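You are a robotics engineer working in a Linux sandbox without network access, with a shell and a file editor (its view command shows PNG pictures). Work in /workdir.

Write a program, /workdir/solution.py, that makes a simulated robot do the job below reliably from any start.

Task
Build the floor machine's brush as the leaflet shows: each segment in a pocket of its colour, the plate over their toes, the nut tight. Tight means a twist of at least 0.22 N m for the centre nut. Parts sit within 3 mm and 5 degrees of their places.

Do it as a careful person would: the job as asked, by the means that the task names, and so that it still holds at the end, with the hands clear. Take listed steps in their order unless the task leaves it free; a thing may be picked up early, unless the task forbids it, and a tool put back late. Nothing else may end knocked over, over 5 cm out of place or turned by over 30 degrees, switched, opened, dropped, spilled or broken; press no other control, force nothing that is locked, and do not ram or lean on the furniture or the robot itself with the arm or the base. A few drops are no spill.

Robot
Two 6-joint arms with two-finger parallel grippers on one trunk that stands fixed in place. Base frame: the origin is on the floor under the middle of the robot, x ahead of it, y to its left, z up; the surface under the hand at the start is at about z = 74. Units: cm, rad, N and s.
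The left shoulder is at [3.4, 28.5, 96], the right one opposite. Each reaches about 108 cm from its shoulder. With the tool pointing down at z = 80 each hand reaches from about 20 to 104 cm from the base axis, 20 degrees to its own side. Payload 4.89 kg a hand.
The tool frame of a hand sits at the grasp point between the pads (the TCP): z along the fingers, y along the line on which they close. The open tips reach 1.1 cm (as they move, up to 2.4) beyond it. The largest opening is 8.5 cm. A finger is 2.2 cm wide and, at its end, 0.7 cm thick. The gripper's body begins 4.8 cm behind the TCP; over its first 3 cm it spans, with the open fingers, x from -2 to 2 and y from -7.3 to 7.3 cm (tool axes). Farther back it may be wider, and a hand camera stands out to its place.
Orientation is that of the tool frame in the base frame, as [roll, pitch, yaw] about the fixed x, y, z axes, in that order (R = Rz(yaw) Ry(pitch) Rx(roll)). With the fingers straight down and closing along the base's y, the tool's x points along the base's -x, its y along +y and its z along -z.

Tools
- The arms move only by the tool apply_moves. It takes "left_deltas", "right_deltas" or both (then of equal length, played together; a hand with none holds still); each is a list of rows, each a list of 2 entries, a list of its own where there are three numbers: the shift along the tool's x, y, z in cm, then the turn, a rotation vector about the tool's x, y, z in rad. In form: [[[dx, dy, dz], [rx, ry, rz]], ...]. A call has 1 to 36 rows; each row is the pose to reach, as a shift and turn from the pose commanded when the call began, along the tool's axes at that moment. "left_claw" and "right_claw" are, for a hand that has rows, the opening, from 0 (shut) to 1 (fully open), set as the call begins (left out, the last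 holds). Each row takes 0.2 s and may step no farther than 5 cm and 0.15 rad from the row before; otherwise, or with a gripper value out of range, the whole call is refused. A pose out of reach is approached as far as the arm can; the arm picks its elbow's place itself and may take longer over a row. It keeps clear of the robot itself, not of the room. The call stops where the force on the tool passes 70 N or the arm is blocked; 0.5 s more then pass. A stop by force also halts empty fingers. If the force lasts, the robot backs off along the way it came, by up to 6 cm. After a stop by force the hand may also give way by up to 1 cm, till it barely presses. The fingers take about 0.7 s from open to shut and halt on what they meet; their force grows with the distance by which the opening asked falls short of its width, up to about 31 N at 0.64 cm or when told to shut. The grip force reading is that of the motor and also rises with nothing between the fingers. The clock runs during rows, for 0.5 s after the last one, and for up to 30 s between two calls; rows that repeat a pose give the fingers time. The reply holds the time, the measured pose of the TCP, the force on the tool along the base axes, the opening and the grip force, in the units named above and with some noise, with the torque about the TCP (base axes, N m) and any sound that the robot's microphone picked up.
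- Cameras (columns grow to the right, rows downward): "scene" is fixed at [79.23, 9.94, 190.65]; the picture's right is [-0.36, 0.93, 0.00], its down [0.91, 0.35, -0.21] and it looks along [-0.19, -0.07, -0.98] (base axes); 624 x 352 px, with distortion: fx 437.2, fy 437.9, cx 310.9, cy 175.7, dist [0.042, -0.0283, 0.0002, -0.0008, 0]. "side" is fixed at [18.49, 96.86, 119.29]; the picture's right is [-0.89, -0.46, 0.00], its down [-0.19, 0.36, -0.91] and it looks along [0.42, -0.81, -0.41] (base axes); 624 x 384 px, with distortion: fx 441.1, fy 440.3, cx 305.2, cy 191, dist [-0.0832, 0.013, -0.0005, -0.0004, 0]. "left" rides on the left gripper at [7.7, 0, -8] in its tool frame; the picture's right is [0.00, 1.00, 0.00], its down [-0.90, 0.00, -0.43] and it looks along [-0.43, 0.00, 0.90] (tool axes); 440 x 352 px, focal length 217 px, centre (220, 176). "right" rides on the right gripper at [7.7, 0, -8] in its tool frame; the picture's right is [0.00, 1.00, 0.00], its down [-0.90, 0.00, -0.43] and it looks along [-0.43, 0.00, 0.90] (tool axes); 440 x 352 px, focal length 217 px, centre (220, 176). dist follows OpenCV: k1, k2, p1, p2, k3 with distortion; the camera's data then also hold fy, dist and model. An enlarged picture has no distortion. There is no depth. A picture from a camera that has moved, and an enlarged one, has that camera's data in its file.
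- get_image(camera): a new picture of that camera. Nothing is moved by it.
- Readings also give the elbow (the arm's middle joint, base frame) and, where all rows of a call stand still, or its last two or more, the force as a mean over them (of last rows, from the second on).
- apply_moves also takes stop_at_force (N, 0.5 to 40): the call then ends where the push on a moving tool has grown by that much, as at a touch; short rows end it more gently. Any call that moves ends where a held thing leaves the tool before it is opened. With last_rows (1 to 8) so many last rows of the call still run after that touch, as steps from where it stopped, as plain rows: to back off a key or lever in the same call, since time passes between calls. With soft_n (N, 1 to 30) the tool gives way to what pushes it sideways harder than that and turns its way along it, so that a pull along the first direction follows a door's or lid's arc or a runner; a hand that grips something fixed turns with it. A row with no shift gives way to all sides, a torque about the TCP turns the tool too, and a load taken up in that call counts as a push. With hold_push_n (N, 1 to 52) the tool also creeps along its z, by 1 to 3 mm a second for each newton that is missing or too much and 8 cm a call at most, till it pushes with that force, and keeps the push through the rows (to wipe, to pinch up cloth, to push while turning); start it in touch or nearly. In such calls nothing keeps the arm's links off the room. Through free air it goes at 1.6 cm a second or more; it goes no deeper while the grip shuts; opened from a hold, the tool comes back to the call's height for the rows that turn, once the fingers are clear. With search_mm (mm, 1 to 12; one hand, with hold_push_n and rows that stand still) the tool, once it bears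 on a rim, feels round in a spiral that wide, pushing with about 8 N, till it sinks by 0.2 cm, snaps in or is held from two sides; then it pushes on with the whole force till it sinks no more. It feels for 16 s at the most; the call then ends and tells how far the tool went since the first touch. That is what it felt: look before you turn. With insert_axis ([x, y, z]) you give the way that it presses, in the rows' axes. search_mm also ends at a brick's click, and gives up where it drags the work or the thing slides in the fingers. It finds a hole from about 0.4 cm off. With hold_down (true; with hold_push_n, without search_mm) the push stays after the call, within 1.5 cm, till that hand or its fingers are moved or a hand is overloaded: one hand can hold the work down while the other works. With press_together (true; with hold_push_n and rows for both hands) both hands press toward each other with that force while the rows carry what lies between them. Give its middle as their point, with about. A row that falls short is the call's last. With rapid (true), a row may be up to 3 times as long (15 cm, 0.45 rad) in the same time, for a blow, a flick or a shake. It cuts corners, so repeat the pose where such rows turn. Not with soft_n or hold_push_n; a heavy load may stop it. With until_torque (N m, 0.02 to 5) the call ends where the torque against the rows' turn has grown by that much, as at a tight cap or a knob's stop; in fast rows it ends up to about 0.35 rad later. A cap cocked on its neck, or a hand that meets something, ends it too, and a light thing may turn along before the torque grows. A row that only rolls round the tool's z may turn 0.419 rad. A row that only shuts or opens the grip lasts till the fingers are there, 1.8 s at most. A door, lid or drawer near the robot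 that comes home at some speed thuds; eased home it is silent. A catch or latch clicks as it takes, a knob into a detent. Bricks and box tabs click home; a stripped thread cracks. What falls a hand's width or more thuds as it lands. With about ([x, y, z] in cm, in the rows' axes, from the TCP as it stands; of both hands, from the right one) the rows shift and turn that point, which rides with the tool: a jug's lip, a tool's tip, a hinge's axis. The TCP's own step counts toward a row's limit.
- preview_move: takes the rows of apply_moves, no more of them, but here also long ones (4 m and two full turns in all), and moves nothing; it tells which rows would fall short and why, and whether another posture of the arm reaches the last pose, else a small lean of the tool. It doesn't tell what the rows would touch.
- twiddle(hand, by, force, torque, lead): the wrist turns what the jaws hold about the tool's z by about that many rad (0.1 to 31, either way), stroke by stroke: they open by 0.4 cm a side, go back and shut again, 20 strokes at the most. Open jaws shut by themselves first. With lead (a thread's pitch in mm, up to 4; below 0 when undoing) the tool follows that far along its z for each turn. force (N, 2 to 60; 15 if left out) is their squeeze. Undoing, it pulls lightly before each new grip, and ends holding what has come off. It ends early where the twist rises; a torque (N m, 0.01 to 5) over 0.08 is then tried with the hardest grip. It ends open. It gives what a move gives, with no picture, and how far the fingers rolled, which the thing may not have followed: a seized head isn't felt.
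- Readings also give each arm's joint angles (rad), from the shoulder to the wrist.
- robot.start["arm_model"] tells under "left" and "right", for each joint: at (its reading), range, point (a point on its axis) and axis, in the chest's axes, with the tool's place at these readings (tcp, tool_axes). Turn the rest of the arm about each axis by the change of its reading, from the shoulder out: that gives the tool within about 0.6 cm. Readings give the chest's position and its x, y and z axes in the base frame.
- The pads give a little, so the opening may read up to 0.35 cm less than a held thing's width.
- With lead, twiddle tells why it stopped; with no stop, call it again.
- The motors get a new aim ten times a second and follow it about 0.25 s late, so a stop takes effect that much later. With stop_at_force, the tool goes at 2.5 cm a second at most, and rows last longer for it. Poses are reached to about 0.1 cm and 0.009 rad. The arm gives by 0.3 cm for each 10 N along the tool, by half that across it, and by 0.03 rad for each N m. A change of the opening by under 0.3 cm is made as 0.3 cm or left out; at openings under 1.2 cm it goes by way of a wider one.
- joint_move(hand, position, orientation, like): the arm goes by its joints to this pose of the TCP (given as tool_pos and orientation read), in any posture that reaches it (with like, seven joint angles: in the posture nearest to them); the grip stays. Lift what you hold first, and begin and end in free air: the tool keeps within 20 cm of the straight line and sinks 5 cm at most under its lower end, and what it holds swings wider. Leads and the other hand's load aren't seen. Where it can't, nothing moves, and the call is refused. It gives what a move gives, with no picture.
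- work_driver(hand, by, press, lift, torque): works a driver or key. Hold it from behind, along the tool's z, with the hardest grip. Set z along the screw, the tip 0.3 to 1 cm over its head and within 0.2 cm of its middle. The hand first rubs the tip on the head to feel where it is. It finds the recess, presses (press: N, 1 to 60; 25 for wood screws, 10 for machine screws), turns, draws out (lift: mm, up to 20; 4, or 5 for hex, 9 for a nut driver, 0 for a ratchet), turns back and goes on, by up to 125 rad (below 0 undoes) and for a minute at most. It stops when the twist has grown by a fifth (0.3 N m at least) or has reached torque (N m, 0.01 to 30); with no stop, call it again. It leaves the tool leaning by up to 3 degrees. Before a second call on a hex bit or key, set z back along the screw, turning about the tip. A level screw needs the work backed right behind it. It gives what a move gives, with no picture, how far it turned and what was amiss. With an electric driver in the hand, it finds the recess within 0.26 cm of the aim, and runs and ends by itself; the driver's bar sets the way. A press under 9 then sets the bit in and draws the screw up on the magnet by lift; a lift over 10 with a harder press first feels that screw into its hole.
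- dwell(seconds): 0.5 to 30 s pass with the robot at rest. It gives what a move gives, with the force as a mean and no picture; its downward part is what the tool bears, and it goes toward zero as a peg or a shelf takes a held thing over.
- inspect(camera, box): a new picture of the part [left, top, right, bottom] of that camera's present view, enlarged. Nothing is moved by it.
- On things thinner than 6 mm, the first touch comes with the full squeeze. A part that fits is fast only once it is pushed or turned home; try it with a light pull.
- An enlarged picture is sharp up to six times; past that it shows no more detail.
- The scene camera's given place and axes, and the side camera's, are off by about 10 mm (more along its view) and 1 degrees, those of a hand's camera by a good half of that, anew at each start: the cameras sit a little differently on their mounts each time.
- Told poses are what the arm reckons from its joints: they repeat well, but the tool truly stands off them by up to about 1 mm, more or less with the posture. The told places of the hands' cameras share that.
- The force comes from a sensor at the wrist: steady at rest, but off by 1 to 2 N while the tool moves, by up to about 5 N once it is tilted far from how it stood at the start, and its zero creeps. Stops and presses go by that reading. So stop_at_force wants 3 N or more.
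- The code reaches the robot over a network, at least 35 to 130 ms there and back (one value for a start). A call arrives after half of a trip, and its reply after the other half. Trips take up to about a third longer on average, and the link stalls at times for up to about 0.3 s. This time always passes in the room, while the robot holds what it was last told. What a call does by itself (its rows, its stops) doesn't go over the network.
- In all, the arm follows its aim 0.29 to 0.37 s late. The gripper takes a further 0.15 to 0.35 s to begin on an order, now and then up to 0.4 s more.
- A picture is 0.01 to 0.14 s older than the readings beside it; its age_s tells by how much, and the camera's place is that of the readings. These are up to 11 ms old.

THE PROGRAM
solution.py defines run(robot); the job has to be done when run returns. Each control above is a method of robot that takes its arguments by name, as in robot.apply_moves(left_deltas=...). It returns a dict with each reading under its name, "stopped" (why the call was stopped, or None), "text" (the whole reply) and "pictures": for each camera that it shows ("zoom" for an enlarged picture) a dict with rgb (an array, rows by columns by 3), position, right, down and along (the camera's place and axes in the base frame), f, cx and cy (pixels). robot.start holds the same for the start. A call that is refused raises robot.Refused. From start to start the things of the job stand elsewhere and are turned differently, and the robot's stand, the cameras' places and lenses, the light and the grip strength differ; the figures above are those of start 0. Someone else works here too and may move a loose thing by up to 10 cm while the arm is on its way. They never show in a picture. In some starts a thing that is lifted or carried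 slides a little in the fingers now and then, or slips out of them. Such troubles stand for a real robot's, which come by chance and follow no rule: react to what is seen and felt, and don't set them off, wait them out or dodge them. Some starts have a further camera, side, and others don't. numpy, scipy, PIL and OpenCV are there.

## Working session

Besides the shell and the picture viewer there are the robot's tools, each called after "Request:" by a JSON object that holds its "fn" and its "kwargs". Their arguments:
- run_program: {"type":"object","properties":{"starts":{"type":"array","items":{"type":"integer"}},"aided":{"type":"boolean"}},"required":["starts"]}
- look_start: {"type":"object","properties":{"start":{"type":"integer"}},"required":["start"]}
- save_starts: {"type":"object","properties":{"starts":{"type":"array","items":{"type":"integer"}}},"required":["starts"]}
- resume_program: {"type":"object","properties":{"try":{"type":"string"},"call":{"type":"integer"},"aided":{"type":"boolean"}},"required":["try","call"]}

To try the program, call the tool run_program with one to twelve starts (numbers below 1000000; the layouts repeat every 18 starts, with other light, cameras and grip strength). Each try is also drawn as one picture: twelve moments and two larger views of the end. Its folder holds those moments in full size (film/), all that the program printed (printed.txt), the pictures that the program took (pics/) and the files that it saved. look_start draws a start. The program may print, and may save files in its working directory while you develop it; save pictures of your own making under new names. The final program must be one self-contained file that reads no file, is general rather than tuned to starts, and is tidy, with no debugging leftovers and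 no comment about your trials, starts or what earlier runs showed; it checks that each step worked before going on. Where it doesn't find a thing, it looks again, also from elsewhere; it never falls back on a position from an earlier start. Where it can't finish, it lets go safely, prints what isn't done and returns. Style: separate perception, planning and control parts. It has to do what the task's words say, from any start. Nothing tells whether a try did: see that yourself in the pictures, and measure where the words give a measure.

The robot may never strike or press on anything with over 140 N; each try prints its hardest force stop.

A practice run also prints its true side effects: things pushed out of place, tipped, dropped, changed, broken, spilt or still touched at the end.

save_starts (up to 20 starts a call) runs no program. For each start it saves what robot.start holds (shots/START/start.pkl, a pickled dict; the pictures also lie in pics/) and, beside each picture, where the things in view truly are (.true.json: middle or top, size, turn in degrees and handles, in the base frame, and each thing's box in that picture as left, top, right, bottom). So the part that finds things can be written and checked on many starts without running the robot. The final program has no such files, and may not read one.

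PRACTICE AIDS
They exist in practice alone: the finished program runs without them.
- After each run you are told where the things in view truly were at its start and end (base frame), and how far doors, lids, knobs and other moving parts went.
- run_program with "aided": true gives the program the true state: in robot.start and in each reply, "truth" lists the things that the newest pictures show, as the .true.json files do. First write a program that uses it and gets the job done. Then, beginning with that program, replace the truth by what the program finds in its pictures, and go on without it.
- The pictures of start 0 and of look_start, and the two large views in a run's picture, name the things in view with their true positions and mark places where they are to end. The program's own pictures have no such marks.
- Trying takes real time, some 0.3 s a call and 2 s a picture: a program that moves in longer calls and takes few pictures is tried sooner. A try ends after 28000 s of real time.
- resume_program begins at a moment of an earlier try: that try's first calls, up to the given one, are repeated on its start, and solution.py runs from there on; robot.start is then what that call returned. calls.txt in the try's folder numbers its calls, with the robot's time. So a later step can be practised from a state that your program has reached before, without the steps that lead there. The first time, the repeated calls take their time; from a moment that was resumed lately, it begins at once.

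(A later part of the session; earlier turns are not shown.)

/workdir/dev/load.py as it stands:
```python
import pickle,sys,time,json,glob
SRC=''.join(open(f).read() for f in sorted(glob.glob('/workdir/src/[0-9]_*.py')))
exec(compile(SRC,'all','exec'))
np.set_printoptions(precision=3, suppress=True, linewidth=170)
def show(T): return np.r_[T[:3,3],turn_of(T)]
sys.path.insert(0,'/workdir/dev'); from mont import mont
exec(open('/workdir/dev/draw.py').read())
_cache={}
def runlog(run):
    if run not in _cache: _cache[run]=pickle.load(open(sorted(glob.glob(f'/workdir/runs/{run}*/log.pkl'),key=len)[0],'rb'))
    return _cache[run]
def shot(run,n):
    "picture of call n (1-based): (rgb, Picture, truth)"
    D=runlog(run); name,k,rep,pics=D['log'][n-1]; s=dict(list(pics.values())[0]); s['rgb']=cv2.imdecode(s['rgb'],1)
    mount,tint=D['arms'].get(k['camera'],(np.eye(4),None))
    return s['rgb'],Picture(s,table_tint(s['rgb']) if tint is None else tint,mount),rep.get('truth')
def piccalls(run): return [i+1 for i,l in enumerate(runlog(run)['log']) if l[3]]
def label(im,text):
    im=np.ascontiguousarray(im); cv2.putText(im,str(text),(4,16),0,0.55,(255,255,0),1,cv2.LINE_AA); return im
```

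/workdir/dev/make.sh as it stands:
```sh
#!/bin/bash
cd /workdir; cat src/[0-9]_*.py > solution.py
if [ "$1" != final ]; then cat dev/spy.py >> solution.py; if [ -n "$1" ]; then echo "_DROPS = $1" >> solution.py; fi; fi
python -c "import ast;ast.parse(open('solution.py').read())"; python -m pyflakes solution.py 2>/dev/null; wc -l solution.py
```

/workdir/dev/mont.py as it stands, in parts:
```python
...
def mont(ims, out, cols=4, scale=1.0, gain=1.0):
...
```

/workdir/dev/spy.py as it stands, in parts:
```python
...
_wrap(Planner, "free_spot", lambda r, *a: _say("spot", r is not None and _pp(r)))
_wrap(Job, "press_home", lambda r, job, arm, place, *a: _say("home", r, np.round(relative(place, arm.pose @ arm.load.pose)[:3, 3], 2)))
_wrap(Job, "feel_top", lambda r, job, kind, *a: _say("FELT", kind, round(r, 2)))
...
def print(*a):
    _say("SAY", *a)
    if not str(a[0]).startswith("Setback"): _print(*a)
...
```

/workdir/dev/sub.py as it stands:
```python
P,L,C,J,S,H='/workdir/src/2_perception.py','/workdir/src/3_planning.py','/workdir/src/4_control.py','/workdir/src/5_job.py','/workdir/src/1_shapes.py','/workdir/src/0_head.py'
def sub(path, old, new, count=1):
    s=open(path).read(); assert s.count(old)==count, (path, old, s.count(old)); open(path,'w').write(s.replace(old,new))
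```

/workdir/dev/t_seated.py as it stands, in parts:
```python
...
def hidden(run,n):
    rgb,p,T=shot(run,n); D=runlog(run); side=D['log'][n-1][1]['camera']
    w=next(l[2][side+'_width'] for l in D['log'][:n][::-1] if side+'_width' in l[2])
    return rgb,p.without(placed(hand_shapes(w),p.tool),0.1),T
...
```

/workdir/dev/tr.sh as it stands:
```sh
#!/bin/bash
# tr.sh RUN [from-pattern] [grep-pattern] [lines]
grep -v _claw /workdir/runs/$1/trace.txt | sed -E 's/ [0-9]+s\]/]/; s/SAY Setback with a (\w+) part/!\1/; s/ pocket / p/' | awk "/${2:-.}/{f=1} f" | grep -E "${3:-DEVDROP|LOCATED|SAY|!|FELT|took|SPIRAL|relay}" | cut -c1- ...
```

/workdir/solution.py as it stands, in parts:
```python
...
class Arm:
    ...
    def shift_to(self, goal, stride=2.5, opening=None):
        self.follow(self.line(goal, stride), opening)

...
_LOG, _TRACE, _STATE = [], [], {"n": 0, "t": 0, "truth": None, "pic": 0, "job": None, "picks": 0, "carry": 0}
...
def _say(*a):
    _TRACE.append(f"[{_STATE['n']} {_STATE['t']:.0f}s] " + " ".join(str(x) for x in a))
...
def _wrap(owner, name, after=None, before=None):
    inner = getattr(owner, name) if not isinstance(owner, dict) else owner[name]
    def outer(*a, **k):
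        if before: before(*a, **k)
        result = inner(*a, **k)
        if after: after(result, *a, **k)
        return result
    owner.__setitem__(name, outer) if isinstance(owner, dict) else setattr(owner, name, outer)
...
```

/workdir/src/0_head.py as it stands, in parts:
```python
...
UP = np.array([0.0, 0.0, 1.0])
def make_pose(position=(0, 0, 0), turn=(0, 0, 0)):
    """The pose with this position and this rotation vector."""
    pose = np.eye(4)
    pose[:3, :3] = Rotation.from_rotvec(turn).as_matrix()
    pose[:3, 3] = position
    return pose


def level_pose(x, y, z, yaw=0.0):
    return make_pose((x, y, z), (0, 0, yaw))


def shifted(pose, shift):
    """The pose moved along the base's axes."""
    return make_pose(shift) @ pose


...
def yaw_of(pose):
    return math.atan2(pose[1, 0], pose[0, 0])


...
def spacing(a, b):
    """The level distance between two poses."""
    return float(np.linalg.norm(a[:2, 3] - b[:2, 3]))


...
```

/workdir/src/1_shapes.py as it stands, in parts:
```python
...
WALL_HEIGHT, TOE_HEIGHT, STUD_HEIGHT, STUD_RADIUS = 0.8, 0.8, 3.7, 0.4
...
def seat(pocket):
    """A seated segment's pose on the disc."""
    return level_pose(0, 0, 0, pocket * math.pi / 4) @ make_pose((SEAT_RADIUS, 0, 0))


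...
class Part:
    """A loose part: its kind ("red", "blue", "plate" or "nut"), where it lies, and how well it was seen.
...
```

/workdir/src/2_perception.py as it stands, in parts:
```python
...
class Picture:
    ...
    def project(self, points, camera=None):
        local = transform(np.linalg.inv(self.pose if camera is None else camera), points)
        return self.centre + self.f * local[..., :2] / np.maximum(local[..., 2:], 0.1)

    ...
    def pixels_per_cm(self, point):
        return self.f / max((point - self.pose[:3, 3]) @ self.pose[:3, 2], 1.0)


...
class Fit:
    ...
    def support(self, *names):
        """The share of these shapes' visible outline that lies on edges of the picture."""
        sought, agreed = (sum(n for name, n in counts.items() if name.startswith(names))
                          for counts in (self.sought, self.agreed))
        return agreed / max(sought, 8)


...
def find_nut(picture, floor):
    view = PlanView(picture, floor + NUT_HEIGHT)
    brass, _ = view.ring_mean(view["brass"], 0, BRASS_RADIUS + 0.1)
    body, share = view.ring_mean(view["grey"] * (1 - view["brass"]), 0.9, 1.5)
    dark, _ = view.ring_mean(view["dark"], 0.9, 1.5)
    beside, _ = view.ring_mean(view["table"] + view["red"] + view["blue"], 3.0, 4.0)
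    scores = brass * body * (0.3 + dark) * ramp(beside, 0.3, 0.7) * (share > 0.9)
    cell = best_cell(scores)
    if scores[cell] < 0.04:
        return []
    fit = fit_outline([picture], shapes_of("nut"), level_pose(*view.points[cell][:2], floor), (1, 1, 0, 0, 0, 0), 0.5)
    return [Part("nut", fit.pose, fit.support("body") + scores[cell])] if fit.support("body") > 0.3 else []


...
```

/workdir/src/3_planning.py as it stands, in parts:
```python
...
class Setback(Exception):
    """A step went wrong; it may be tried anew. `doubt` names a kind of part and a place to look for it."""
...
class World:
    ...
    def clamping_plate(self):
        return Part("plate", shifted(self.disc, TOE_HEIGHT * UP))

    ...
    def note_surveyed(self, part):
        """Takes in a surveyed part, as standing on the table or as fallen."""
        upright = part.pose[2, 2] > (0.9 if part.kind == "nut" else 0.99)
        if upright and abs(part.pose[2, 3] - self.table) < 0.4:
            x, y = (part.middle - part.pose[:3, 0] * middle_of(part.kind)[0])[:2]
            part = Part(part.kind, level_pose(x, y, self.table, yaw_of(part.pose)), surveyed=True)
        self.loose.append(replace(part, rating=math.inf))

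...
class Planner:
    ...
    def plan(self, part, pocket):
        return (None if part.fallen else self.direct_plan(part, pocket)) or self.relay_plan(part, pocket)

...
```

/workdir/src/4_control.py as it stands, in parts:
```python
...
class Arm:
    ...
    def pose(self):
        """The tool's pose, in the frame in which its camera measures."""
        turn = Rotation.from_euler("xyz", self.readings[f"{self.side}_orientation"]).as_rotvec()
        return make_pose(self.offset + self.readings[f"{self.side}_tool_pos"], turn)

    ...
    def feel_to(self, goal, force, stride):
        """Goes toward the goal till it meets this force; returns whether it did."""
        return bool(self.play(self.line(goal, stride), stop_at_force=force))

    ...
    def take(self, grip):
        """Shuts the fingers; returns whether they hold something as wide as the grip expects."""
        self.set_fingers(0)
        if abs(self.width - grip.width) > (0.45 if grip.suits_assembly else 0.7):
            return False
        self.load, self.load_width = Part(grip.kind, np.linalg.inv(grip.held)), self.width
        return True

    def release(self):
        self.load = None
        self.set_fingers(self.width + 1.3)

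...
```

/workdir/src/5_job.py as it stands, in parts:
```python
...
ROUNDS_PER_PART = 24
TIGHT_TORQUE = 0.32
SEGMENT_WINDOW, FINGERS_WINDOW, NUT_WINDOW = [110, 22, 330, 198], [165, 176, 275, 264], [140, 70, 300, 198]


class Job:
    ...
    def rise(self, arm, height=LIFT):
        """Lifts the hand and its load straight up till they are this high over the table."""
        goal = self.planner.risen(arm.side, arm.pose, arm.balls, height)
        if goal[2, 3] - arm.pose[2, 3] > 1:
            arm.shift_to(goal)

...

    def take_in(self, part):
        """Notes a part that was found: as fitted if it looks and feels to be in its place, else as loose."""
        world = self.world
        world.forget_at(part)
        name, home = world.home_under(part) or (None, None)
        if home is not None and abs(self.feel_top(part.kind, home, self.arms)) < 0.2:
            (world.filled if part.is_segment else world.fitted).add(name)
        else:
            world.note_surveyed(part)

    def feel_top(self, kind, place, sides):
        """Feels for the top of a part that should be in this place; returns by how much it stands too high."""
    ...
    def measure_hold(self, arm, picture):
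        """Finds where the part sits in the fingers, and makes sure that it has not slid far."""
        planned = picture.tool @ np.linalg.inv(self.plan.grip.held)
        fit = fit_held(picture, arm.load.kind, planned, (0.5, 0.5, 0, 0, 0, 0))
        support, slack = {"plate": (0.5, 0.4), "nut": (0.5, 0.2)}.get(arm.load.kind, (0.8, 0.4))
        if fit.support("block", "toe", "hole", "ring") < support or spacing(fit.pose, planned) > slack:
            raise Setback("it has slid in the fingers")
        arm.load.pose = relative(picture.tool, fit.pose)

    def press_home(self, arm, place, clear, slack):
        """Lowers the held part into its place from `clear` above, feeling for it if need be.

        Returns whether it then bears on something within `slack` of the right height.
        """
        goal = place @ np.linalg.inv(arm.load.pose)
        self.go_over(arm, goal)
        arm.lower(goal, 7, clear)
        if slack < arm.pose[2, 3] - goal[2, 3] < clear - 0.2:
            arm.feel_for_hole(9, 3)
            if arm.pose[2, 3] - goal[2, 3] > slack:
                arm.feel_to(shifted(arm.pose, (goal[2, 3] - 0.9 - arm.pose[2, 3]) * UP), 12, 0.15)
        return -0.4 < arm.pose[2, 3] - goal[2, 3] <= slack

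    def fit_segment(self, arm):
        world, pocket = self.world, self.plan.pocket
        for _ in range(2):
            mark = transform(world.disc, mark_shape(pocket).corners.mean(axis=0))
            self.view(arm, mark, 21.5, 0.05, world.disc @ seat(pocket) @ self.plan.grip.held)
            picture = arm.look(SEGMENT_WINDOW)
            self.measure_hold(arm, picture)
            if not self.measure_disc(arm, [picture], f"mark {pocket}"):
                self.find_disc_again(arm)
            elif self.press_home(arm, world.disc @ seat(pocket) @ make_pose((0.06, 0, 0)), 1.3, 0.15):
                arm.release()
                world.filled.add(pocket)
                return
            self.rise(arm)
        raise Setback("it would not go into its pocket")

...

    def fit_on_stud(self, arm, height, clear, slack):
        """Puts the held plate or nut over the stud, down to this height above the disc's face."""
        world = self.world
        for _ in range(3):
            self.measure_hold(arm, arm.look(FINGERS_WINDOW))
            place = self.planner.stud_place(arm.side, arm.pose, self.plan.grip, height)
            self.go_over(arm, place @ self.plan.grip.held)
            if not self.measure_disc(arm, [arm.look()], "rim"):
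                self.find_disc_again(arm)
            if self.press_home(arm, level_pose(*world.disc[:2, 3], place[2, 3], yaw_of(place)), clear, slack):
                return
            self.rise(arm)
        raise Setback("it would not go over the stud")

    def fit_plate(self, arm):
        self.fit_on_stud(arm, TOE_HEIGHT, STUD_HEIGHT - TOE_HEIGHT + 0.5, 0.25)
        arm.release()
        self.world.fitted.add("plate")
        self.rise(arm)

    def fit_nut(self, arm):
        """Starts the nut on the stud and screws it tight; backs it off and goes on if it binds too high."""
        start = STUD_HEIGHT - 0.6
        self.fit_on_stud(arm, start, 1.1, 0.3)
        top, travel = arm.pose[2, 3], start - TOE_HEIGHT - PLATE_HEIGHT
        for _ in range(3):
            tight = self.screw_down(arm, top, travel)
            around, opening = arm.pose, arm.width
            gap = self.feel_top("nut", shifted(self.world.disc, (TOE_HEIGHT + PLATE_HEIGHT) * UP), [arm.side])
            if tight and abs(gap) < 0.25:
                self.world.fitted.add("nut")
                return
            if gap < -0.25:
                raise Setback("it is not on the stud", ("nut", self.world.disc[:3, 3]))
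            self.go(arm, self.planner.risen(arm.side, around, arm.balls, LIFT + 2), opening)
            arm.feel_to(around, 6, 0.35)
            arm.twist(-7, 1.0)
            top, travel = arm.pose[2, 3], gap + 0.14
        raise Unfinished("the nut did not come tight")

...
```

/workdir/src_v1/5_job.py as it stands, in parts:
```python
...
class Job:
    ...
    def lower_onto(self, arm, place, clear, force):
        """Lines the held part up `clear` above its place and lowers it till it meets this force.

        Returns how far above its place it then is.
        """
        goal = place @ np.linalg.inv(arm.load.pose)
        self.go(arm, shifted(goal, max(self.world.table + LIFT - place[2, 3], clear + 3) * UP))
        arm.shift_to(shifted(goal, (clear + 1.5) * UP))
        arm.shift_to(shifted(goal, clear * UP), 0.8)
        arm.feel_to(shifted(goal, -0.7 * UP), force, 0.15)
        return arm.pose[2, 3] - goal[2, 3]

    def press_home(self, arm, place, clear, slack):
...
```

```bash
cd /workdir && cat > /tmp/e1.py <<'EOF'
exec(open('dev/sub.py').read())
sub(J, '''        support, slack = {"plate": (0.5, 0.4), "nut": (0.5, 0.2)}.get(arm.load.kind, (0.8, 0.4))
        if fit.support("block", "toe", "hole", "ring") < support or spacing(fit.pose, planned) > slack:
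''', '''        support = 0.8 if arm.load.is_segment else 0.5
        slack = 0.25 if arm.load.kind == "nut" else 0.4
        if fit.support("block", "toe", "hole", "ring") < support or spacing(fit.pose, planned) > slack:
''')
sub(J, '''        Returns whether it then bears on something within `slack` of the right height.
        """''', '''        It is felt for if it stops more than `slack` too high. Returns by how much the hand ends too high.
        """''')
sub(J, '''        """Lowers the held part into its place from `clear` above, feeling for it if need be.
''', '''        """Lowers the held part into its place from `clear` above.
''')
sub(J, '''        It is felt for if it stops more than `slack` too high. Returns by how much the hand ends too high.
''', '''        If it stops more than `slack` too high, the place is felt for. Returns by how much the hand ends too high.
''')
sub(J, '''        return -0.4 < arm.pose[2, 3] - goal[2, 3] <= slack
''', '''        return arm.pose[2, 3] - goal[2, 3]
''')
sub(J, '''            elif self.press_home(arm, world.disc @ seat(pocket) @ make_pose((0.06, 0, 0)), 1.3, 0.15):
''', '''            elif -0.4 < self.press_home(arm, world.disc @ seat(pocket) @ make_pose((0.06, 0, 0)), 1.3, 0.15) <= 0.15:
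''')
sub(J, '''    def fit_on_stud(self, arm, height, clear, slack):
        """Puts the held plate or nut over the stud, down to this height above the disc's face."""
''', '''    def fit_on_stud(self, arm, height, clear):
        """Puts the held plate or nut over the stud, down to this height above the disc's face.

        Returns by how much the hand ends too high, as it does if the part has slid down in the fingers.
        """
''')
sub(J, '''            if self.press_home(arm, level_pose(*world.disc[:2, 3], place[2, 3], yaw_of(place)), clear, slack):
                return
''', '''            excess = self.press_home(arm, level_pose(*world.disc[:2, 3], place[2, 3], yaw_of(place)), clear, STUD_SLACK)
            if -0.4 < excess < 1.2:
                return excess
''')
sub(J, '''        self.fit_on_stud(arm, TOE_HEIGHT, STUD_HEIGHT - TOE_HEIGHT + 0.5, 0.25)
        arm.release()
        self.world.fitted.add("plate")
        self.rise(arm)
''', '''        self.fit_on_stud(arm, TOE_HEIGHT, STUD_HEIGHT - TOE_HEIGHT + 0.5)
        arm.release()
        self.take_in(replace(self.world.clamping_plate(), surveyed=True, fallen=True), [arm.side])
''')
sub(J, '''        self.fit_on_stud(arm, start, 1.1, 0.3)
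''', '''        excess = self.fit_on_stud(arm, start, 1.5)
        if excess > STUD_SLACK:
            arm.release()
            if arm.feel_to(shifted(arm.pose, -excess * UP), 6, 0.35) or not arm.take(self.plan.grip):
                arm.release()
                raise Setback("it is not on the stud", ("nut", self.world.disc[:3, 3]))
''')
sub(J, '''    def take_in(self, part):
        """Notes a part that was found: as fitted if it looks and feels to be in its place, else as loose."""
''', '''    def take_in(self, part, sides=None):
        """Notes a part: as fitted if it looks and feels (to one of these arms) to be in its place, else as loose."""
''')
sub(J, "abs(self.feel_top(part.kind, home, self.arms)) < 0.2", "abs(self.feel_top(part.kind, home, sides or self.arms)) < 0.2")
sub(J, "TIGHT_TORQUE = 0.32\n", "TIGHT_TORQUE = 0.32\nSTUD_SLACK = 0.25\n")
sub(L, '''        upright = part.pose[2, 2] > (0.9 if part.kind == "nut" else 0.99)
        if upright and abs(part.pose[2, 3] - self.table) < 0.4:
''', '''        upright = part.pose[2, 2] > {"nut": 0.9, "plate": 0.99}.get(part.kind, 0.975)
        if upright and abs(part.pose[2, 3] - self.table) < 0.5:
''')
EOF
python /tmp/e1.py; sed -i 's/_say("home", r, /_say("home", round(r, 2), /' dev/spy.py; cat dev/t_list.py; grep -n "def take_in" -A 12 src/5_job.py
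```

```text
__name__='x'; exec(open('/workdir/dev/t_seated.py').read())
kinds=sys.argv[1].split(','); good=[]; bad=[]; miss=[]
for f in sorted(sum((glob.glob(f'/workdir/runs/{r}_*/trace.txt') for r in sys.argv[2:]),[])):
    run=f.split('/')[-2]; D=runlog(run); w=world_at(run,30); pcs=piccalls(run)[:4]
    T={(t['name'],tuple(np.round(t['centre']))):t for n in piccalls(run)[:16] for t in D['log'][n-1][2].get('truth') or []}.values()
    for kind in kinds:
        seen=False
        for n in pcs:
            rgb,p,_=hidden(run,n); p=p.without(placed([LEAFLET_BULK],w.leaflet)).without(placed(disc_shapes()[1:],w.disc))
            for q in find_parts(p,kind,w.table):
                if spacing(q.pose,w.disc)<DISC_RADIUS: continue
                e=min([np.hypot(*(q.pose[:2,3]-t['centre'][:2])) for t in T if kind in t['name']],default=99)
                fit=fit_outline([p],shapes_of(kind),q.pose,(1,1,0,0,0,0),0.5)
                (good if e<2 else bad).append((round(float(q.rating),2),round(fit.support('ring'),2),run,n)); seen|=e<2
        if not seen: miss.append((run,kind))
    _cache.clear()
print('good',len(good),sorted(good)[:12]); print('bad',sorted(bad)[::-1]); print('missed',miss)
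263:    def take_in(self, part, sides=None):
264-        """Notes a part: as fitted if it looks and feels (to one of these arms) to be in its place, else as loose."""
265-        world = self.world
266-        world.forget_at(part)
267-        name, home = world.home_under(part) or (None, None)
268-        if home is not None and abs(self.feel_top(part.kind, home, sides or self.arms)) < 0.2:
269-            (world.filled if part.is_segment else world.fitted).add(name)
270-        else:
271-            world.note_surveyed(part)
272-
273-    def feel_top(self, kind, place, sides):
274-        """Feels for the top of a part that should be in this place; returns by how much it stands too high."""
275-        side, contact = self.planner.touch_pose(kind, place, sides)
```

```bash
cd /workdir && cat > /tmp/e2.py <<'EOF'
exec(open('dev/sub.py').read())
sub(P, '''    return [Part("nut", fit.pose, fit.support("body") + scores[cell])] if fit.support("body") > 0.3 else []
''', '''    rating = fit.support("body") + scores[cell]
    return [Part("nut", fit.pose, rating)] if fit.support("body") > 0.3 and rating > 0.8 else []
''')
EOF
python /tmp/e2.py; dev/make.sh final; time python dev/t_list.py nut 014 015 016 2>&1 | cut -c1-900
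```

```text
1896 solution.py
good 31 [(0.85, 0.0, '015_start18', 4), (0.86, 0.0, '016_start30', 8), (0.9, 1.0, '014_start16', 4), (0.91, 0.0, '014_start7', 8), (0.92, 0.67, '016_start25', 8), (0.94, 0.0, '015_start18', 8), (0.98, 0.0, '016_start23', 2), (0.98, 0.67, '016_start27', 4), (0.99, 0.0, '016_start30', 4), (1.0, 0.38, '014_start2', 4), (1.09, 0.0, '014_start13', 8), (1.1, 1.0, '015_start24', 4)]
bad []
missed [('014_start14', 'nut'), ('015_start22', 'nut'), ('016_start32', 'nut')]
real	0m10.331s
user	0m10.180s
sys	0m0.675s
```

```bash
cd /workdir && cat > dev/shallow.py <<'EOF'
_SH = {"by": 0, "rng": None}
def _before_take(arm, grip):
    if _SH["rng"] is None: _SH["rng"] = np.random.default_rng(_STATE["n"] + int(arm.pose[0, 3] * 100))
    if grip.kind in ("nut", "plate") and grip.suits_assembly and not _SH.get(grip.kind):
        _SH[grip.kind] = True
        _SH["by"] = float(_SH["rng"].uniform(0.3, 0.85)); _say("DEVDROP shallow", grip.kind, round(_SH["by"], 2))
        arm.shift_to(shifted(arm.pose, _SH["by"] * UP))
    else: _SH["by"] = 0
_wrap(Arm, "take", before=_before_take)
_fit_held = fit_held
def fit_held(picture, kind, guess, freedom):
    fit = _fit_held(picture, kind, shifted(guess, -_SH["by"] * UP), freedom)
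    fit.pose = shifted(fit.pose, _SH["by"] * UP)
    return fit
EOF
dev/make.sh; cat dev/shallow.py >> solution.py; python -c "import solution"
```

```text
1999 solution.py
```

Request:
{"fn": "run_program", "kwargs": {"starts": [35,36,37,38,39,40,41,42], "aided": true}}

```text
start 35: the program ran to its end; ended at 778 s after 260 calls; force stops 0; side effects: none; picture: runs/017_start35/film.png
truly, at the start (base frame, cm): brush disc middle [57.9, -2.5, 76.5], turned 94.0 degrees; brush segment middle [70.7, 40.9, 76.5], turned -176.0 degrees; brush segment middle [82.5, 42.1, 76.5], turned -99.0 degrees; brush segment middle [59.6, -25.8, 76.5], turned 74.0 degrees; brush segment middle [80.4, 10.0, 76.5], turned 126.0 degrees; brush segment middle [81.3, -44.1, 76.5], turned -125.0 degrees; brush segment middle [73.4, -44.6, 76.5], turned 77.0 degrees; brush segment middle [54.6, 27.9, 76.5], turned 139.0 degrees; brush segment middle [65.0, -41.1, 76.5], turned -40.0 degrees; clamp plate middle [82.5, 23.4, 74.8], turned -89.0 degrees; centre nut middle [79.5, -17.5, 74.8], turned -21.0 degrees
truly, at the end (base frame, cm): brush disc middle [57.8, -2.1, 76.5], turned 94.0 degrees; brush segment middle [49.3, -2.6, 78.0], turned -177.0 degrees; brush segment middle [52.2, -8.5, 78.0], turned -131.0 degrees; brush segment middle [57.3, 6.4, 78.0], turned 93.0 degrees; brush segment middle [63.5, 4.2, 78.0], turned 49.0 degrees; brush segment middle [58.4, -10.6, 78.0], turned -87.0 degrees; brush segment middle [64.3, -7.7, 78.0], turned -41.0 degrees; brush segment middle [66.4, -1.6, 78.0], turned 4.0 degrees; brush segment middle [51.5, 3.5, 78.0], turned 139.0 degrees; clamp plate middle [57.9, -2.1, 77.0], turned -80.0 degrees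; centre nut middle [57.8, -2.1, 78.6], turned -73.0 degrees
truly, parts that move: light switch rocker turns from -7 (shut) to 7 (open) degrees: 7 at the start, 7 to 7 on the way, 7 at the end
The brush is built.
calls 260 robot 778s real 380s

start 36: the program ran to its end; ended at 758 s after 228 calls; force stops 0; side effects: none; picture: runs/017_start36/film.png
truly, at the start (base frame, cm): brush disc middle [54.9, 7.7, 76.5], turned 3.0 degrees; brush segment middle [75.4, 47.9, 76.5], turned -81.0 degrees; brush segment middle [70.4, 38.9, 76.5], turned 3.0 degrees; brush segment middle [48.3, -31.0, 76.5], turned 60.0 degrees; brush segment middle [73.7, 29.5, 76.5], turned -105.0 degrees; brush segment middle [50.8, -11.4, 76.5], turned -169.0 degrees; brush segment middle [67.8, -43.0, 76.5], turned 119.0 degrees; brush segment middle [56.6, 30.9, 76.5], turned -31.0 degrees; brush segment middle [76.7, -30.8, 76.5], turned -113.0 degrees; clamp plate middle [58.8, 53.2, 74.8], turned 55.0 degrees; centre nut middle [66.2, -16.7, 74.8], turned -38.0 degrees; brush leaflet middle [86.1, -2.6, 87.3], turned -86.0 degrees
truly, at the end (base frame, cm): brush disc middle [54.9, 7.8, 76.5], turned 3.0 degrees; brush segment middle [63.4, 8.3, 78.0], turned 3.0 degrees; brush segment middle [60.6, 14.1, 78.0], turned 48.0 degrees; brush segment middle [55.4, -0.7, 78.0], turned -87.0 degrees; brush segment middle [48.5, 13.4, 78.0], turned 138.0 degrees; brush segment middle [46.4, 7.3, 78.0], turned -177.0 degrees; brush segment middle [49.3, 1.4, 78.0], turned -132.0 degrees; brush segment middle [54.4, 16.3, 78.0], turned 93.0 degrees; brush segment middle [61.3, 2.1, 78.0], turned -42.0 degrees; clamp plate middle [54.9, 7.7, 77.0],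 turned 83.0 degrees; centre nut middle [54.9, 7.8, 78.6], turned -69.0 degrees
truly, parts that move: light switch rocker turns from -7 (shut) to 7 (open) degrees: 7 at the start, 7 to 7 on the way, 7 at the end
The brush is built.
calls 228 robot 758s real 401s

start 37: the program ran to its end; ended at 718 s after 225 calls; force stops 0; side effects: none; picture: runs/017_start37/film.png
truly, at the start (base frame, cm): brush disc middle [61.9, -3.7, 76.5], turned 1.0 degrees; brush segment middle [47.2, 18.9, 76.5], turned 76.0 degrees; brush segment middle [89.8, 35.8, 76.5], turned 170.0 degrees; brush segment middle [53.5, -30.5, 76.5], turned -142.0 degrees; brush segment middle [74.1, 21.1, 76.5], turned 180.0 degrees; brush segment middle [68.6, -22.8, 76.5], turned 1.0 degrees; brush segment middle [67.0, -53.3, 76.5], turned 176.0 degrees; brush segment middle [64.3, 28.5, 76.5], turned 96.0 degrees; brush segment middle [71.8, -42.2, 76.5], turned 13.0 degrees; clamp plate middle [88.1, 19.0, 74.8], turned 19.0 degrees; centre nut middle [67.0, -31.3, 74.8], turned 94.0 degrees; brush leaflet middle [91.9, -10.6, 87.3], turned -84.0 degrees
truly, at the end (base frame, cm): brush disc middle [62.2, -3.5, 76.5], turned 1.0 degrees; brush segment middle [62.3, -12.0, 78.0], turned -89.0 degrees; brush segment middle [56.2, 2.4, 78.0], turned 136.0 degrees; brush segment middle [70.7, -3.4, 78.0], turned 1.0 degrees; brush segment middle [68.1, 2.6, 78.0], turned 46.0 degrees; brush segment middle [62.1, 5.0, 78.0], turned 91.0 degrees; brush segment middle [68.3, -9.5, 78.0], turned -44.0 degrees; brush segment middle [53.7, -3.6, 78.0], turned -180.0 degrees; brush segment middle [56.3, -9.6, 78.0], turned -134.0 degrees; clamp plate middle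 [62.2, -3.6, 77.0], turned 31.0 degrees; centre nut middle [62.2, -3.5, 78.6], turned 59.0 degrees
truly, parts that move: light switch rocker turns from -7 (shut) to 7 (open) degrees: 7 at the start, 7 to 7 on the way, 7 at the end
The brush is built.
calls 225 robot 718s real 387s

start 38: the program ran to its end; ended at 810 s after 262 calls; force stops 0; side effects: none; picture: runs/017_start38/film.png
truly, at the start (base frame, cm): brush disc middle [77.1, 0.4, 76.5], turned -88.0 degrees; brush segment middle [99.5, 26.3, 76.5], turned -111.0 degrees; brush segment middle [87.0, 34.9, 76.5], turned -137.0 degrees; brush segment middle [70.4, -42.1, 76.5], turned -99.0 degrees; brush segment middle [70.2, 45.5, 76.5], turned 83.0 degrees; brush segment middle [61.2, -22.0, 76.5], turned 171.0 degrees; brush segment middle [101.0, -36.0, 76.5], turned 78.0 degrees; brush segment middle [75.3, 33.9, 76.5], turned 25.0 degrees; brush segment middle [82.0, -37.2, 76.5], turned -12.0 degrees; clamp plate middle [70.2, 22.9, 74.8], turned 159.0 degrees; centre nut middle [67.4, -57.5, 74.8], turned -147.0 degrees
truly, at the end (base frame, cm): brush disc middle [76.8, 0.6, 76.5], turned -90.0 degrees; brush segment middle [85.3, 0.6, 78.0], turned 0.0 degrees; brush segment middle [70.9, 6.7, 78.0], turned 135.0 degrees; brush segment middle [76.8, -7.9, 78.0], turned -90.0 degrees; brush segment middle [82.9, 6.6, 78.0], turned 44.0 degrees; brush segment middle [68.4, 0.7, 78.0], turned 180.0 degrees; brush segment middle [82.8, -5.4, 78.0], turned -45.0 degrees; brush segment middle [76.9, 9.1, 78.0], turned 90.0 degrees; brush segment middle [70.8, -5.4, 78.0], turned -135.0 degrees; clamp plate middle [76.8, 0.6, 77.0], turned 163.0 degrees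; centre nut middle [76.8, 0.6, 78.6], turned 162.0 degrees
The brush is built.
calls 262 robot 810s real 416s

start 39: the program ran to its end; ended at 863 s after 299 calls; force stops 0; side effects: none; picture: runs/017_start39/film.png
truly, at the start (base frame, cm): brush disc middle [65.5, -9.0, 76.5], turned -90.0 degrees; brush segment middle [57.5, 11.5, 76.5], turned -22.0 degrees; brush segment middle [51.4, 24.4, 76.5], turned 48.0 degrees; brush segment middle [84.6, -41.2, 76.5], turned 26.0 degrees; brush segment middle [62.8, 27.7, 76.5], turned -117.0 degrees; brush segment middle [63.8, -28.4, 76.5], turned 170.0 degrees; brush segment middle [70.8, -44.7, 76.5], turned 90.0 degrees; brush segment middle [79.3, 36.7, 76.5], turned -178.0 degrees; brush segment middle [76.0, -61.4, 76.5], turned 40.0 degrees; clamp plate middle [82.2, 25.6, 74.8], turned -150.0 degrees; centre nut middle [56.3, -42.4, 74.8], turned 50.0 degrees
truly, at the end (base frame, cm): brush disc middle [65.4, -8.7, 76.5], turned -92.0 degrees; brush segment middle [65.7, -0.2, 78.0], turned 88.0 degrees; brush segment middle [59.3, -14.5, 78.0], turned -137.0 degrees; brush segment middle [65.2, -17.2, 78.0], turned -92.0 degrees; brush segment middle [71.7, -2.9, 78.0], turned 43.0 degrees; brush segment middle [57.0, -8.5, 78.0], turned 178.0 degrees; brush segment middle [59.7, -2.5, 78.0], turned 133.0 degrees; brush segment middle [73.9, -9.1, 78.0], turned -2.0 degrees; brush segment middle [71.2, -15.0, 78.0], turned -47.0 degrees; clamp plate middle [65.5, -8.7, 77.0], turned -159.0 degrees; centre nut middle [65.4, -8.7, 78.6], turned -43.0 degrees
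The brush is built.
calls 299 robot 863s real 457s

start 40: the program ran to its end; ended at 833 s after 278 calls; force stops 0; side effects: none; picture: runs/017_start40/film.png
truly, at the start (base frame, cm): brush disc middle [75.5, 6.0, 76.5], turned -90.0 degrees; brush segment middle [82.8, 45.4, 76.5], turned -78.0 degrees; brush segment middle [66.6, 29.9, 76.5], turned 124.0 degrees; brush segment middle [86.1, -14.0, 76.5], turned 145.0 degrees; brush segment middle [94.0, 44.9, 76.5], turned -154.0 degrees; brush segment middle [63.3, -16.5, 76.5], turned 168.0 degrees; brush segment middle [63.2, -38.2, 76.5], turned -85.0 degrees; brush segment middle [67.0, 45.4, 76.5], turned -34.0 degrees; brush segment middle [81.0, -30.4, 76.5], turned 96.0 degrees; clamp plate middle [84.5, 28.7, 74.8], turned 114.0 degrees; centre nut middle [100.1, -21.0, 74.8], turned -179.0 degrees
truly, at the end (base frame, cm): brush disc middle [75.8, 5.6, 76.5], turned -92.0 degrees; brush segment middle [84.3, 5.3, 78.0], turned -2.0 degrees; brush segment middle [82.0, 11.4, 78.0], turned 43.0 degrees; brush segment middle [75.5, -2.9, 78.0], turned -92.0 degrees; brush segment middle [69.6, -0.2, 78.0], turned -137.0 degrees; brush segment middle [67.3, 5.9, 78.0], turned 178.0 degrees; brush segment middle [81.6, -0.6, 78.0], turned -47.0 degrees; brush segment middle [76.1, 14.1, 78.0], turned 88.0 degrees; brush segment middle [70.0, 11.8, 78.0], turned 133.0 degrees; clamp plate middle [75.8, 5.5, 77.0], turned 112.0 degrees; centre nut middle [75.8, 5.6, 78.6], turned 120.0 degrees
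truly, parts that move: light switch rocker turns from -7 (shut) to 7 (open) degrees: 7 at the start, 7 to 7 on the way, 7 at the end
The brush is built.
calls 278 robot 833s real 454s

start 41: the program ran to its end; ended at 991 s after 363 calls; force stops 0; side effects: none; picture: runs/017_start41/film.png
truly, at the start (base frame, cm): brush disc middle [77.8, 5.5, 76.5], turned 81.0 degrees; brush segment middle [75.1, 45.6, 76.5], turned 1.0 degrees; brush segment middle [86.3, 49.8, 76.5], turned -82.0 degrees; brush segment middle [86.7, -30.4, 76.5], turned -31.0 degrees; brush segment middle [67.1, 24.7, 76.5], turned -2.0 degrees; brush segment middle [78.8, -17.5, 76.5], turned 142.0 degrees; brush segment middle [64.5, -26.8, 76.5], turned 104.0 degrees; brush segment middle [76.5, 57.7, 76.5], turned 173.0 degrees; brush segment middle [69.4, -36.6, 76.5], turned 152.0 degrees; clamp plate middle [92.7, 33.6, 74.8], turned 51.0 degrees; centre nut middle [87.9, -20.5, 74.8], turned -52.0 degrees
truly, at the end (base frame, cm): brush disc middle [77.7, 5.6, 76.5], turned 78.0 degrees; brush segment middle [86.0, 3.9, 78.0], turned -11.0 degrees; brush segment middle [84.8, 10.3, 78.0], turned 33.0 degrees; brush segment middle [69.4, 7.3, 78.0], turned 169.0 degrees; brush segment middle [82.4, -1.4, 78.0], turned -57.0 degrees; brush segment middle [76.0, -2.7, 78.0], turned -102.0 degrees; brush segment middle [70.7, 0.9, 78.0], turned -147.0 degrees; brush segment middle [79.4, 14.0, 78.0], turned 78.0 degrees; brush segment middle [73.0, 12.7, 78.0], turned 123.0 degrees; clamp plate middle [77.7, 5.6, 77.0], turned 43.0 degrees; centre nut middle [77.7, 5.6, 78.6], turned -100.0 degrees
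The brush is built.
calls 363 robot 991s real 534s

start 42: the program ran to its end; ended at 718 s after 230 calls; force stops 0; side effects: none; picture: runs/017_start42/film.png
truly, at the start (base frame, cm): brush disc middle [56.5, -11.7, 76.5], turned -80.0 degrees; brush segment middle [40.4, 19.9, 76.5], turned -87.0 degrees; brush segment middle [58.3, 24.6, 76.5], turned -15.0 degrees; brush segment middle [74.1, -57.5, 76.5], turned 162.0 degrees; brush segment middle [57.1, 14.1, 76.5], turned -156.0 degrees; brush segment middle [47.3, -35.4, 76.5], turned -113.0 degrees; brush segment middle [55.7, -43.1, 76.5], turned 81.0 degrees; brush segment middle [73.6, 35.2, 76.5], turned -45.0 degrees; brush segment middle [75.1, -38.8, 76.5], turned 74.0 degrees; clamp plate middle [72.3, 12.9, 74.8], turned 90.0 degrees; centre nut middle [68.3, -43.7, 74.8], turned 68.0 degrees; brush leaflet middle [88.4, -9.0, 87.3], turned -90.0 degrees
truly, at the end (base frame, cm): brush disc middle [57.1, -11.7, 76.5], turned -80.0 degrees; brush segment middle [55.7, -3.3, 78.0], turned 100.0 degrees; brush segment middle [62.0, -4.7, 78.0], turned 55.0 degrees; brush segment middle [48.8, -13.1, 78.0], turned -170.0 degrees; brush segment middle [50.2, -6.8, 78.0], turned 145.0 degrees; brush segment middle [58.6, -20.0, 78.0], turned -80.0 degrees; brush segment middle [64.1, -16.6, 78.0], turned -35.0 degrees; brush segment middle [65.5, -10.2, 78.0], turned 10.0 degrees; brush segment middle [52.2, -18.6, 78.0], turned -125.0 degrees; clamp plate middle [57.1, -11.7, 77.0], turned 90.0 degrees; centre nut middle [57.1, -11.7, 78.6], turned 23.0 degrees
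truly, parts that move: light switch rocker turns from -7 (shut) to 7 (open) degrees: 7 at the start, 7 to 7 on the way, 7 at the end
The brush is built.
calls 230 robot 718s real 351s
```

```bash
cd /workdir && ls runs | tail -9 && tail -3 solution.py && for s in 35 36 37 38 39 40 41 42; do echo "== $s"; awk '/PICK plate/{f=1} f' runs/017_start$s/trace.txt | grep -E "DEVDROP|home|SPIRAL|FELT|SAY|took|twiddle" | sed -E 's/ [0-9]+s\]/]/; s/\{.*\}//; s/the twist at the wrist rose to the torque asked for/TORQUE/; s/\[[0-9.-]+, [0-9.-]+, ([0-9.]+)\]/\1/; s/ +/ /g' | tr '\n' ';' | cut -c1-700; echo; done
```

```text
016_start34
017_start35
017_start36
017_start37
017_start38
017_start39
017_start40
017_start41
017_start42
    fit = _fit_held(picture, kind, shifted(guess, -_SH["by"] * UP), freedom)
    fit.pose = shifted(fit.pose, _SH["by"] * UP)
    return fit
== 35
[172] DEVDROP shallow plate 0.83;[174] took False 0.0;[176] SAY Setback with a plate part: the fingers missed it;[195] SAY Setback with a plate part: it slipped out of the fingers;[220] home -0.04 [ 0.01 0.05 -0.04];[227] FELT plate 0.07;[232] DEVDROP shallow nut 0.3;[241] SPIRAL;[243] home 0.3 [-0.03 0.51 0.3 ];[247] twiddle 80.79 w 5.24 15.533;[249] twiddle 80.46 w 5.24 15.708;[251] twiddle 80.54 w 5.24 TORQUE 6.65;[253] twiddle 80.45 w 5.24 TORQUE 0.0;[259] FELT nut -0.09;[260] SAY The brush is built.;

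== 36
[176] DEVDROP shallow plate 0.64;[187] SPIRAL;[189] home -0.17 [ 0.03 -0.09 -0.17];[197] FELT plate 0.03;[202] DEVDROP shallow nut 0.64;[211] SPIRAL;[213] home -0.3 [ 0.18 0.06 -0.3 ];[214] twiddle 80.45 w 5.4 15.708;[216] twiddle 80.44 w 5.25 15.708;[218] twiddle 80.01 w 5.25 TORQUE 7.156;[220] twiddle 80.14 w 5.33 TORQUE 0.0;[226] FELT nut -0.02;[228] SAY The brush is built.;

== 37
[173] DEVDROP shallow plate 0.6;[182] SPIRAL;[184] home 0.33 [ 0.19 -0.07 0.33];[191] FELT plate 0.01;[197] DEVDROP shallow nut 0.62;[206] SPIRAL;[208] home 0.6 [0.23 0.2 0.6 ];[212] twiddle 80.81 w 5.25 15.533;[214] twiddle 80.47 w 5.25 15.708;[216] twiddle 80.29 w 5.25 TORQUE 6.72;[218] twiddle 80.49 w 5.25 TORQUE 0.0;[224] FELT nut 0.03;[225] SAY The brush is built.;

== 38
[208] DEVDROP shallow plate 0.46;[217] SPIRAL;[218] home 0.16 [-0.06 -0.02 0.16];[226] FELT plate 0.05;[232] DEVDROP shallow nut 0.5;[243] SPIRAL;[245] home 0.38 [-0.05 0.24 0.38];[249] twiddle 80.79 w 5.36 17.977;[251] twiddle 80.43 w 5.36 15.708;[253] twiddle 80.51 w 5.36 TORQUE 4.451;[255] twiddle 80.45 w 5.36 TORQUE 0.0;[261] FELT nut -0.11;[262] SAY The brush is built.;

== 39
[246] DEVDROP shallow plate 0.38;[255] SPIRAL;[256] home 0.03 [0.03 0.06 0.03];[263] FELT plate 0.02;[269] DEVDROP shallow nut 0.69;[280] SPIRAL;[282] home 0.51 [-0.03 0.29 0.51];[286] twiddle 80.82 w 5.24 20.001;[288] twiddle 80.42 w 5.24 16.93;[290] twiddle 80.51 w 5.24 TORQUE 1.431;[292] twiddle 80.53 w 5.32 TORQUE 0.0;[298] FELT nut -0.06;[299] SAY The brush is built.;

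== 40
[215] DEVDROP shallow plate 0.3;[224] SPIRAL;[225] home -0.11 [ 0.06 -0.06 -0.11];[232] FELT plate 0.04;[239] took True 3.68;[250] DEVDROP shallow nut 0.31;[259] SPIRAL;[261] home 0.25 [ 0.13 -0.3 0.26];[265] twiddle 80.97 w 5.36 15.708;[267] twiddle 80.38 w 5.36 15.882;[269] twiddle 80.38 w 5.36 TORQUE 6.65;[271] twiddle 80.37 w 5.36 TORQUE 0.0;[277] FELT nut -0.04;[278] SAY The brush is built.;

== 41
[313] DEVDROP shallow plate 0.35;[322] SPIRAL;[323] home 0.03 [ 0.17 -0.06 0.03];[330] FELT plate 0.01;[335] DEVDROP shallow nut 0.82;[344] SPIRAL;[346] home 0.42 [0.06 0.33 0.42];[350] twiddle 80.88 w 5.24 15.533;[352] twiddle 80.65 w 5.36 15.708;[354] twiddle 80.5 w 5.36 TORQUE 6.72;[356] twiddle 80.51 w 5.36 TORQUE 0.017;[362] FELT nut 0.01;[363] SAY The brush is built.;

== 42
[177] DEVDROP shallow plate 0.75;[186] SPIRAL;[188] home 0.73 [-0.11 0. 0.73];[195] FELT plate 0.08;[202] DEVDROP shallow nut 0.6;[211] SPIRAL;[213] home 0.58 [0.34 0.17 0.58];[217] twiddle 80.95 w 5.67 15.708;[219] twiddle 80.49 w 5.67 15.708;[221] twiddle 80.47 w 5.67 TORQUE 6.737;[223] twiddle 80.49 w 5.64 TORQUE 0.0;[229] FELT nut -0.09;[230] SAY The brush is built.;
```

```bash
cd /workdir && for s in 35 36 37 38 39 40 41 42; do echo "== $s"; W=110 dev/tr.sh 017_start$s . "SCAN|SURVEY|LOCATED|!|relay" 16; done
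```

```text
== 35
[176] !plate: the fingers missed it
[176] SCAN plate [83. 23.] True
[180] SURVEY plate [82.7 23.2 74.1]
[187] LOCATED ('plate', '(82.67,23.22,74.77,y-83,t1)', 1.25, ([82.6, 23.2, 74.8], -88.0, 0))
[195] !plate: it slipped out of the fingers
[195] SCAN plate [83. 23.] True
[198] SURVEY plate [82.6 23.1 74.1]
[205] LOCATED ('plate', '(82.57,23.13,74.77,y14,t2)', 1.25, ([82.5, 23.1, 74.8], -80.0, 0))
== 36
== 37
== 38
[85] PICK red (99.89,26.42,76.59,y-112,t0) left p0 relay w 3.0 lean 13 0 up 108.5
[169] PICK blue (101.48,-35.10,76.59,y-102,t0) right p7 relay w 3.0 lean 13 0 up 108.0
== 39
[42] !red: it slipped out of the fingers
[42] SCAN red [62. -9.] True
[45] SURVEY red [63.  -1.8 76. ]
[52] LOCATED ('red', '(63.98,-1.95,77.54,y-175,t94)', 1.2, ([64.0, -1.9, 77.6], -175.0, 93))
[53] PICK red (63.98,-1.95,77.54,y-175,t94) right p0 relay w 7.4 lean 49 45 up 118.6
[64] SCAN red [71. 18.] True
[67] SURVEY red [71.2 18.  76. ]
[74] LOCATED ('red', '(71.68,17.88,76.69,y-175,t5)', 1.11, ([71.6, 18.1, 76.5], -175.0, 0))
[149] !blue: it has slid in the fingers
[166] !blue: it has slid in the fingers
== 40
[34] SCAN nut [67. 28.] False
[36] SCAN nut [70. 51.] False
[38] SCAN nut [93. 51.] False
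[40] SCAN nut [93. 31.] False
[42] SURVEY nut [85. 45. 76.]
[49] LOCATED None
[49] SCAN nut [ 67. -16.] False
[52] SURVEY nut [100.2 -21.2  74.8]
[59] LOCATED ('nut', '(100.17,-21.17,74.73,y14,t4)', 1.46, ([100.1, -21.0, 74.8], -179.0, 0))
[66] !red: the fingers missed it
[66] SCAN red [ 63. -17.] True
[69] SURVEY red [ 57. -20.  76.]
[76] LOCATED ('red', '(57.04,-20.13,76.65,y171,t2)', 1.09, ([57.0, -20.0, 76.5], 171.0, 0))
[234] PICK nut (100.17,-21.17,74.76,y14,t0) right pNone relay w 3.7 lean 21 21 up 108.2
== 41
[58] !red: it slipped out of the fingers
[58] SCAN red [78.  8.] True
[61] SURVEY red [79.2  9.2 76. ]
[68] LOCATED ('red', '(78.67,10.48,79.56,y82,t26)', 1.14, ([78.7, 10.5, 79.7], 82.0, 26))
[70] PICK red (78.67,10.48,79.56,y82,t26) left p2 relay w 7.4 lean 26 0 up 109.3
[82] SCAN red [77. 36.] True
[85] SURVEY red [76.8 35.8 76. ]
[92] LOCATED ('red', '(76.70,35.31,76.80,y82,t3)', 1.04, ([76.8, 35.3, 76.5], 82.0, 0))
[112] !red: it has slid in the fingers
[113] !red: it has slid in the fingers
[140] !red: it is not where it was
[140] SCAN red [ 88. -31.] True
[144] SURVEY red [ 82.  -30.2  76. ]
[151] LOCATED ('red', '(81.44,-29.96,76.83,y-36,t3)', 1.05, ([81.6, -30.0, 76.5], -37.0, 0))
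[159] !red: it slipped out of the fingers
[159] SCAN red [ 82. -30.] True
== 42
```

```bash
cd /workdir && cat dev/pics.py; cat dev/t_seated.py | head -40; tail -12 runs/016_start19/trace.txt | cut -c1-200; python - <<'EOF'
__name__='x'; exec(open('/workdir/dev/t_seated.py').read())
run='016_start19'; D=runlog(run); pcs=piccalls(run); print(pcs[-40:])
for n in pcs[-3:]:
    print(n,[ (t['centre'],t['yaw'],t['tilt']) for t in D['log'][n-1][2].get('truth') or [] if 'nut' in t['name']])
EOF
```

```text
exec(open('/workdir/dev/load.py').read())
run=sys.argv[1]; calls=piccalls(run); sel=[]
for a in sys.argv[2:]:
    if '-' in a: lo,hi=map(int,a.split('-')); sel+=[n for n in calls if lo<=n<=hi]
    else: sel.append(int(a))
mont([label(np.clip(shot(run,n)[0]*1.3,0,255).astype(np.uint8),n) for n in sel],'/workdir/view/m.png',cols=min(4,len(sel)))
exec(open('/workdir/dev/load.py').read())
import re
def world_at(run,n):
    D=runlog(run); k=min([m for m in D['snap'] if m>=n],default=max(D['snap'])); v=pickle.loads(D['snap'][k]); v['loose']=[Part(**p) for p in v['loose']]; return World(**v)
def hidden(run,n):
    rgb,p,T=shot(run,n); D=runlog(run); side=D['log'][n-1][1]['camera']
    w=next(l[2][side+'_width'] for l in D['log'][:n][::-1] if side+'_width' in l[2])
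    return rgb,p.without(placed(hand_shapes(w),p.tool),0.1),T
if __name__=='__main__':
  for run in sys.argv[1:]:
    for line in open(glob.glob(f'/workdir/runs/{run}*/trace.txt')[0]):
        if 'checked' in line:
            n=int(line[1:].split()[0]); w=world_at(run,n); rgb,p,T=hidden(run,n); out=[]; toes=[]
            for k in sorted(w.filled):
                part=w.seated(k); known=placed(disc_shapes(w.filled-{k}),w.disc)
                known=[s for s in known if s.name!=f'mark {k}']
                out.append(Evidence(p,part.kind,known).rate(part))
            ex=[(Evidence(p,c,w.shapes()).pro*p.cover(placed(disc_shapes()[:1],w.disc),2)).sum()/p.pixels_per_cm(w.disc[:3,3]+3*UP)**2 for c in COLOURS]
            fit=fit_outline([p],disc_shapes(w.filled),w.disc,(1,1,0,0,0,0.1),0.7)
            print(run,n,np.round(out,2),np.round(ex,1),np.round([fit.support(f'toe {k}') for k in sorted(w.filled)],1))
[719 1712s] SCAN nut [80. 21.] False
[721 1715s] disc True (61.94,-3.82,75.36,-0.8) ([61.7, -4.2, 76.5], 0.0, 0)
[721 1715s] SURVEY nut [65.  -2.2 76. ]
[728 1732s] LOCATED None
[728 1732s] SCAN nut [62. -4.] False
[730 1739s] disc True (61.53,-4.22,75.36,0.5) ([61.7, -4.2, 76.5], 0.0, 0)
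[730 1739s] SCAN nut [42. -4.] False
[732 1742s] disc True (61.64,-4.20,75.36,-0.3) ([61.7, -4.2, 76.5], 0.0, 0)
[732 1742s] SURVEY nut [61.6 -4.2 78.4]
[739 1759s] LOCATED None
[739 1759s] SAY Stopped: no nut part was found that the hands can take
[740 1765s] SAY Not done: the nut is not tight
[598, 600, 613, 615, 622, 629, 631, 636, 638, 647, 652, 656, 663, 672, 677, 681, 686, 690, 692, 694, 696, 698, 701, 703, 705, 708, 710, 712, 715, 717, 719, 721, 723, 725, 728, 730, 732, 734, 736, 739]
734 [([64.8, -15.4, 77.2], 94.0, 90)]
736 [([64.8, -15.4, 77.2], 94.0, 90)]
739 [([64.8, -15.4, 77.2], 94.0, 90)]
```

```bash
cd /workdir && python - <<'EOF'
__name__='x'; exec(open('/workdir/dev/t_seated.py').read())
run='016_start19'; D=runlog(run); ims=[]
for n in (690,730,710,712,715,734,736,739):
    rgb,p,T=hidden(run,n); c=p.project(np.array([64.8,-15.4,77.2])); r=int(9*p.pixels_per_cm(np.array([64.8,-15.4,77.2])))
    M=np.array([[150/r,0,150-c[0]*150/r],[0,150/r,150-c[1]*150/r]])
    ims.append(label(np.clip(cv2.warpAffine(rgb,M,(300,300),flags=cv2.INTER_CUBIC)*1.3,0,255).astype(np.uint8),n))
mont(ims,'/workdir/view/m.png',cols=4)
EOF
```

```text
(no output)
```

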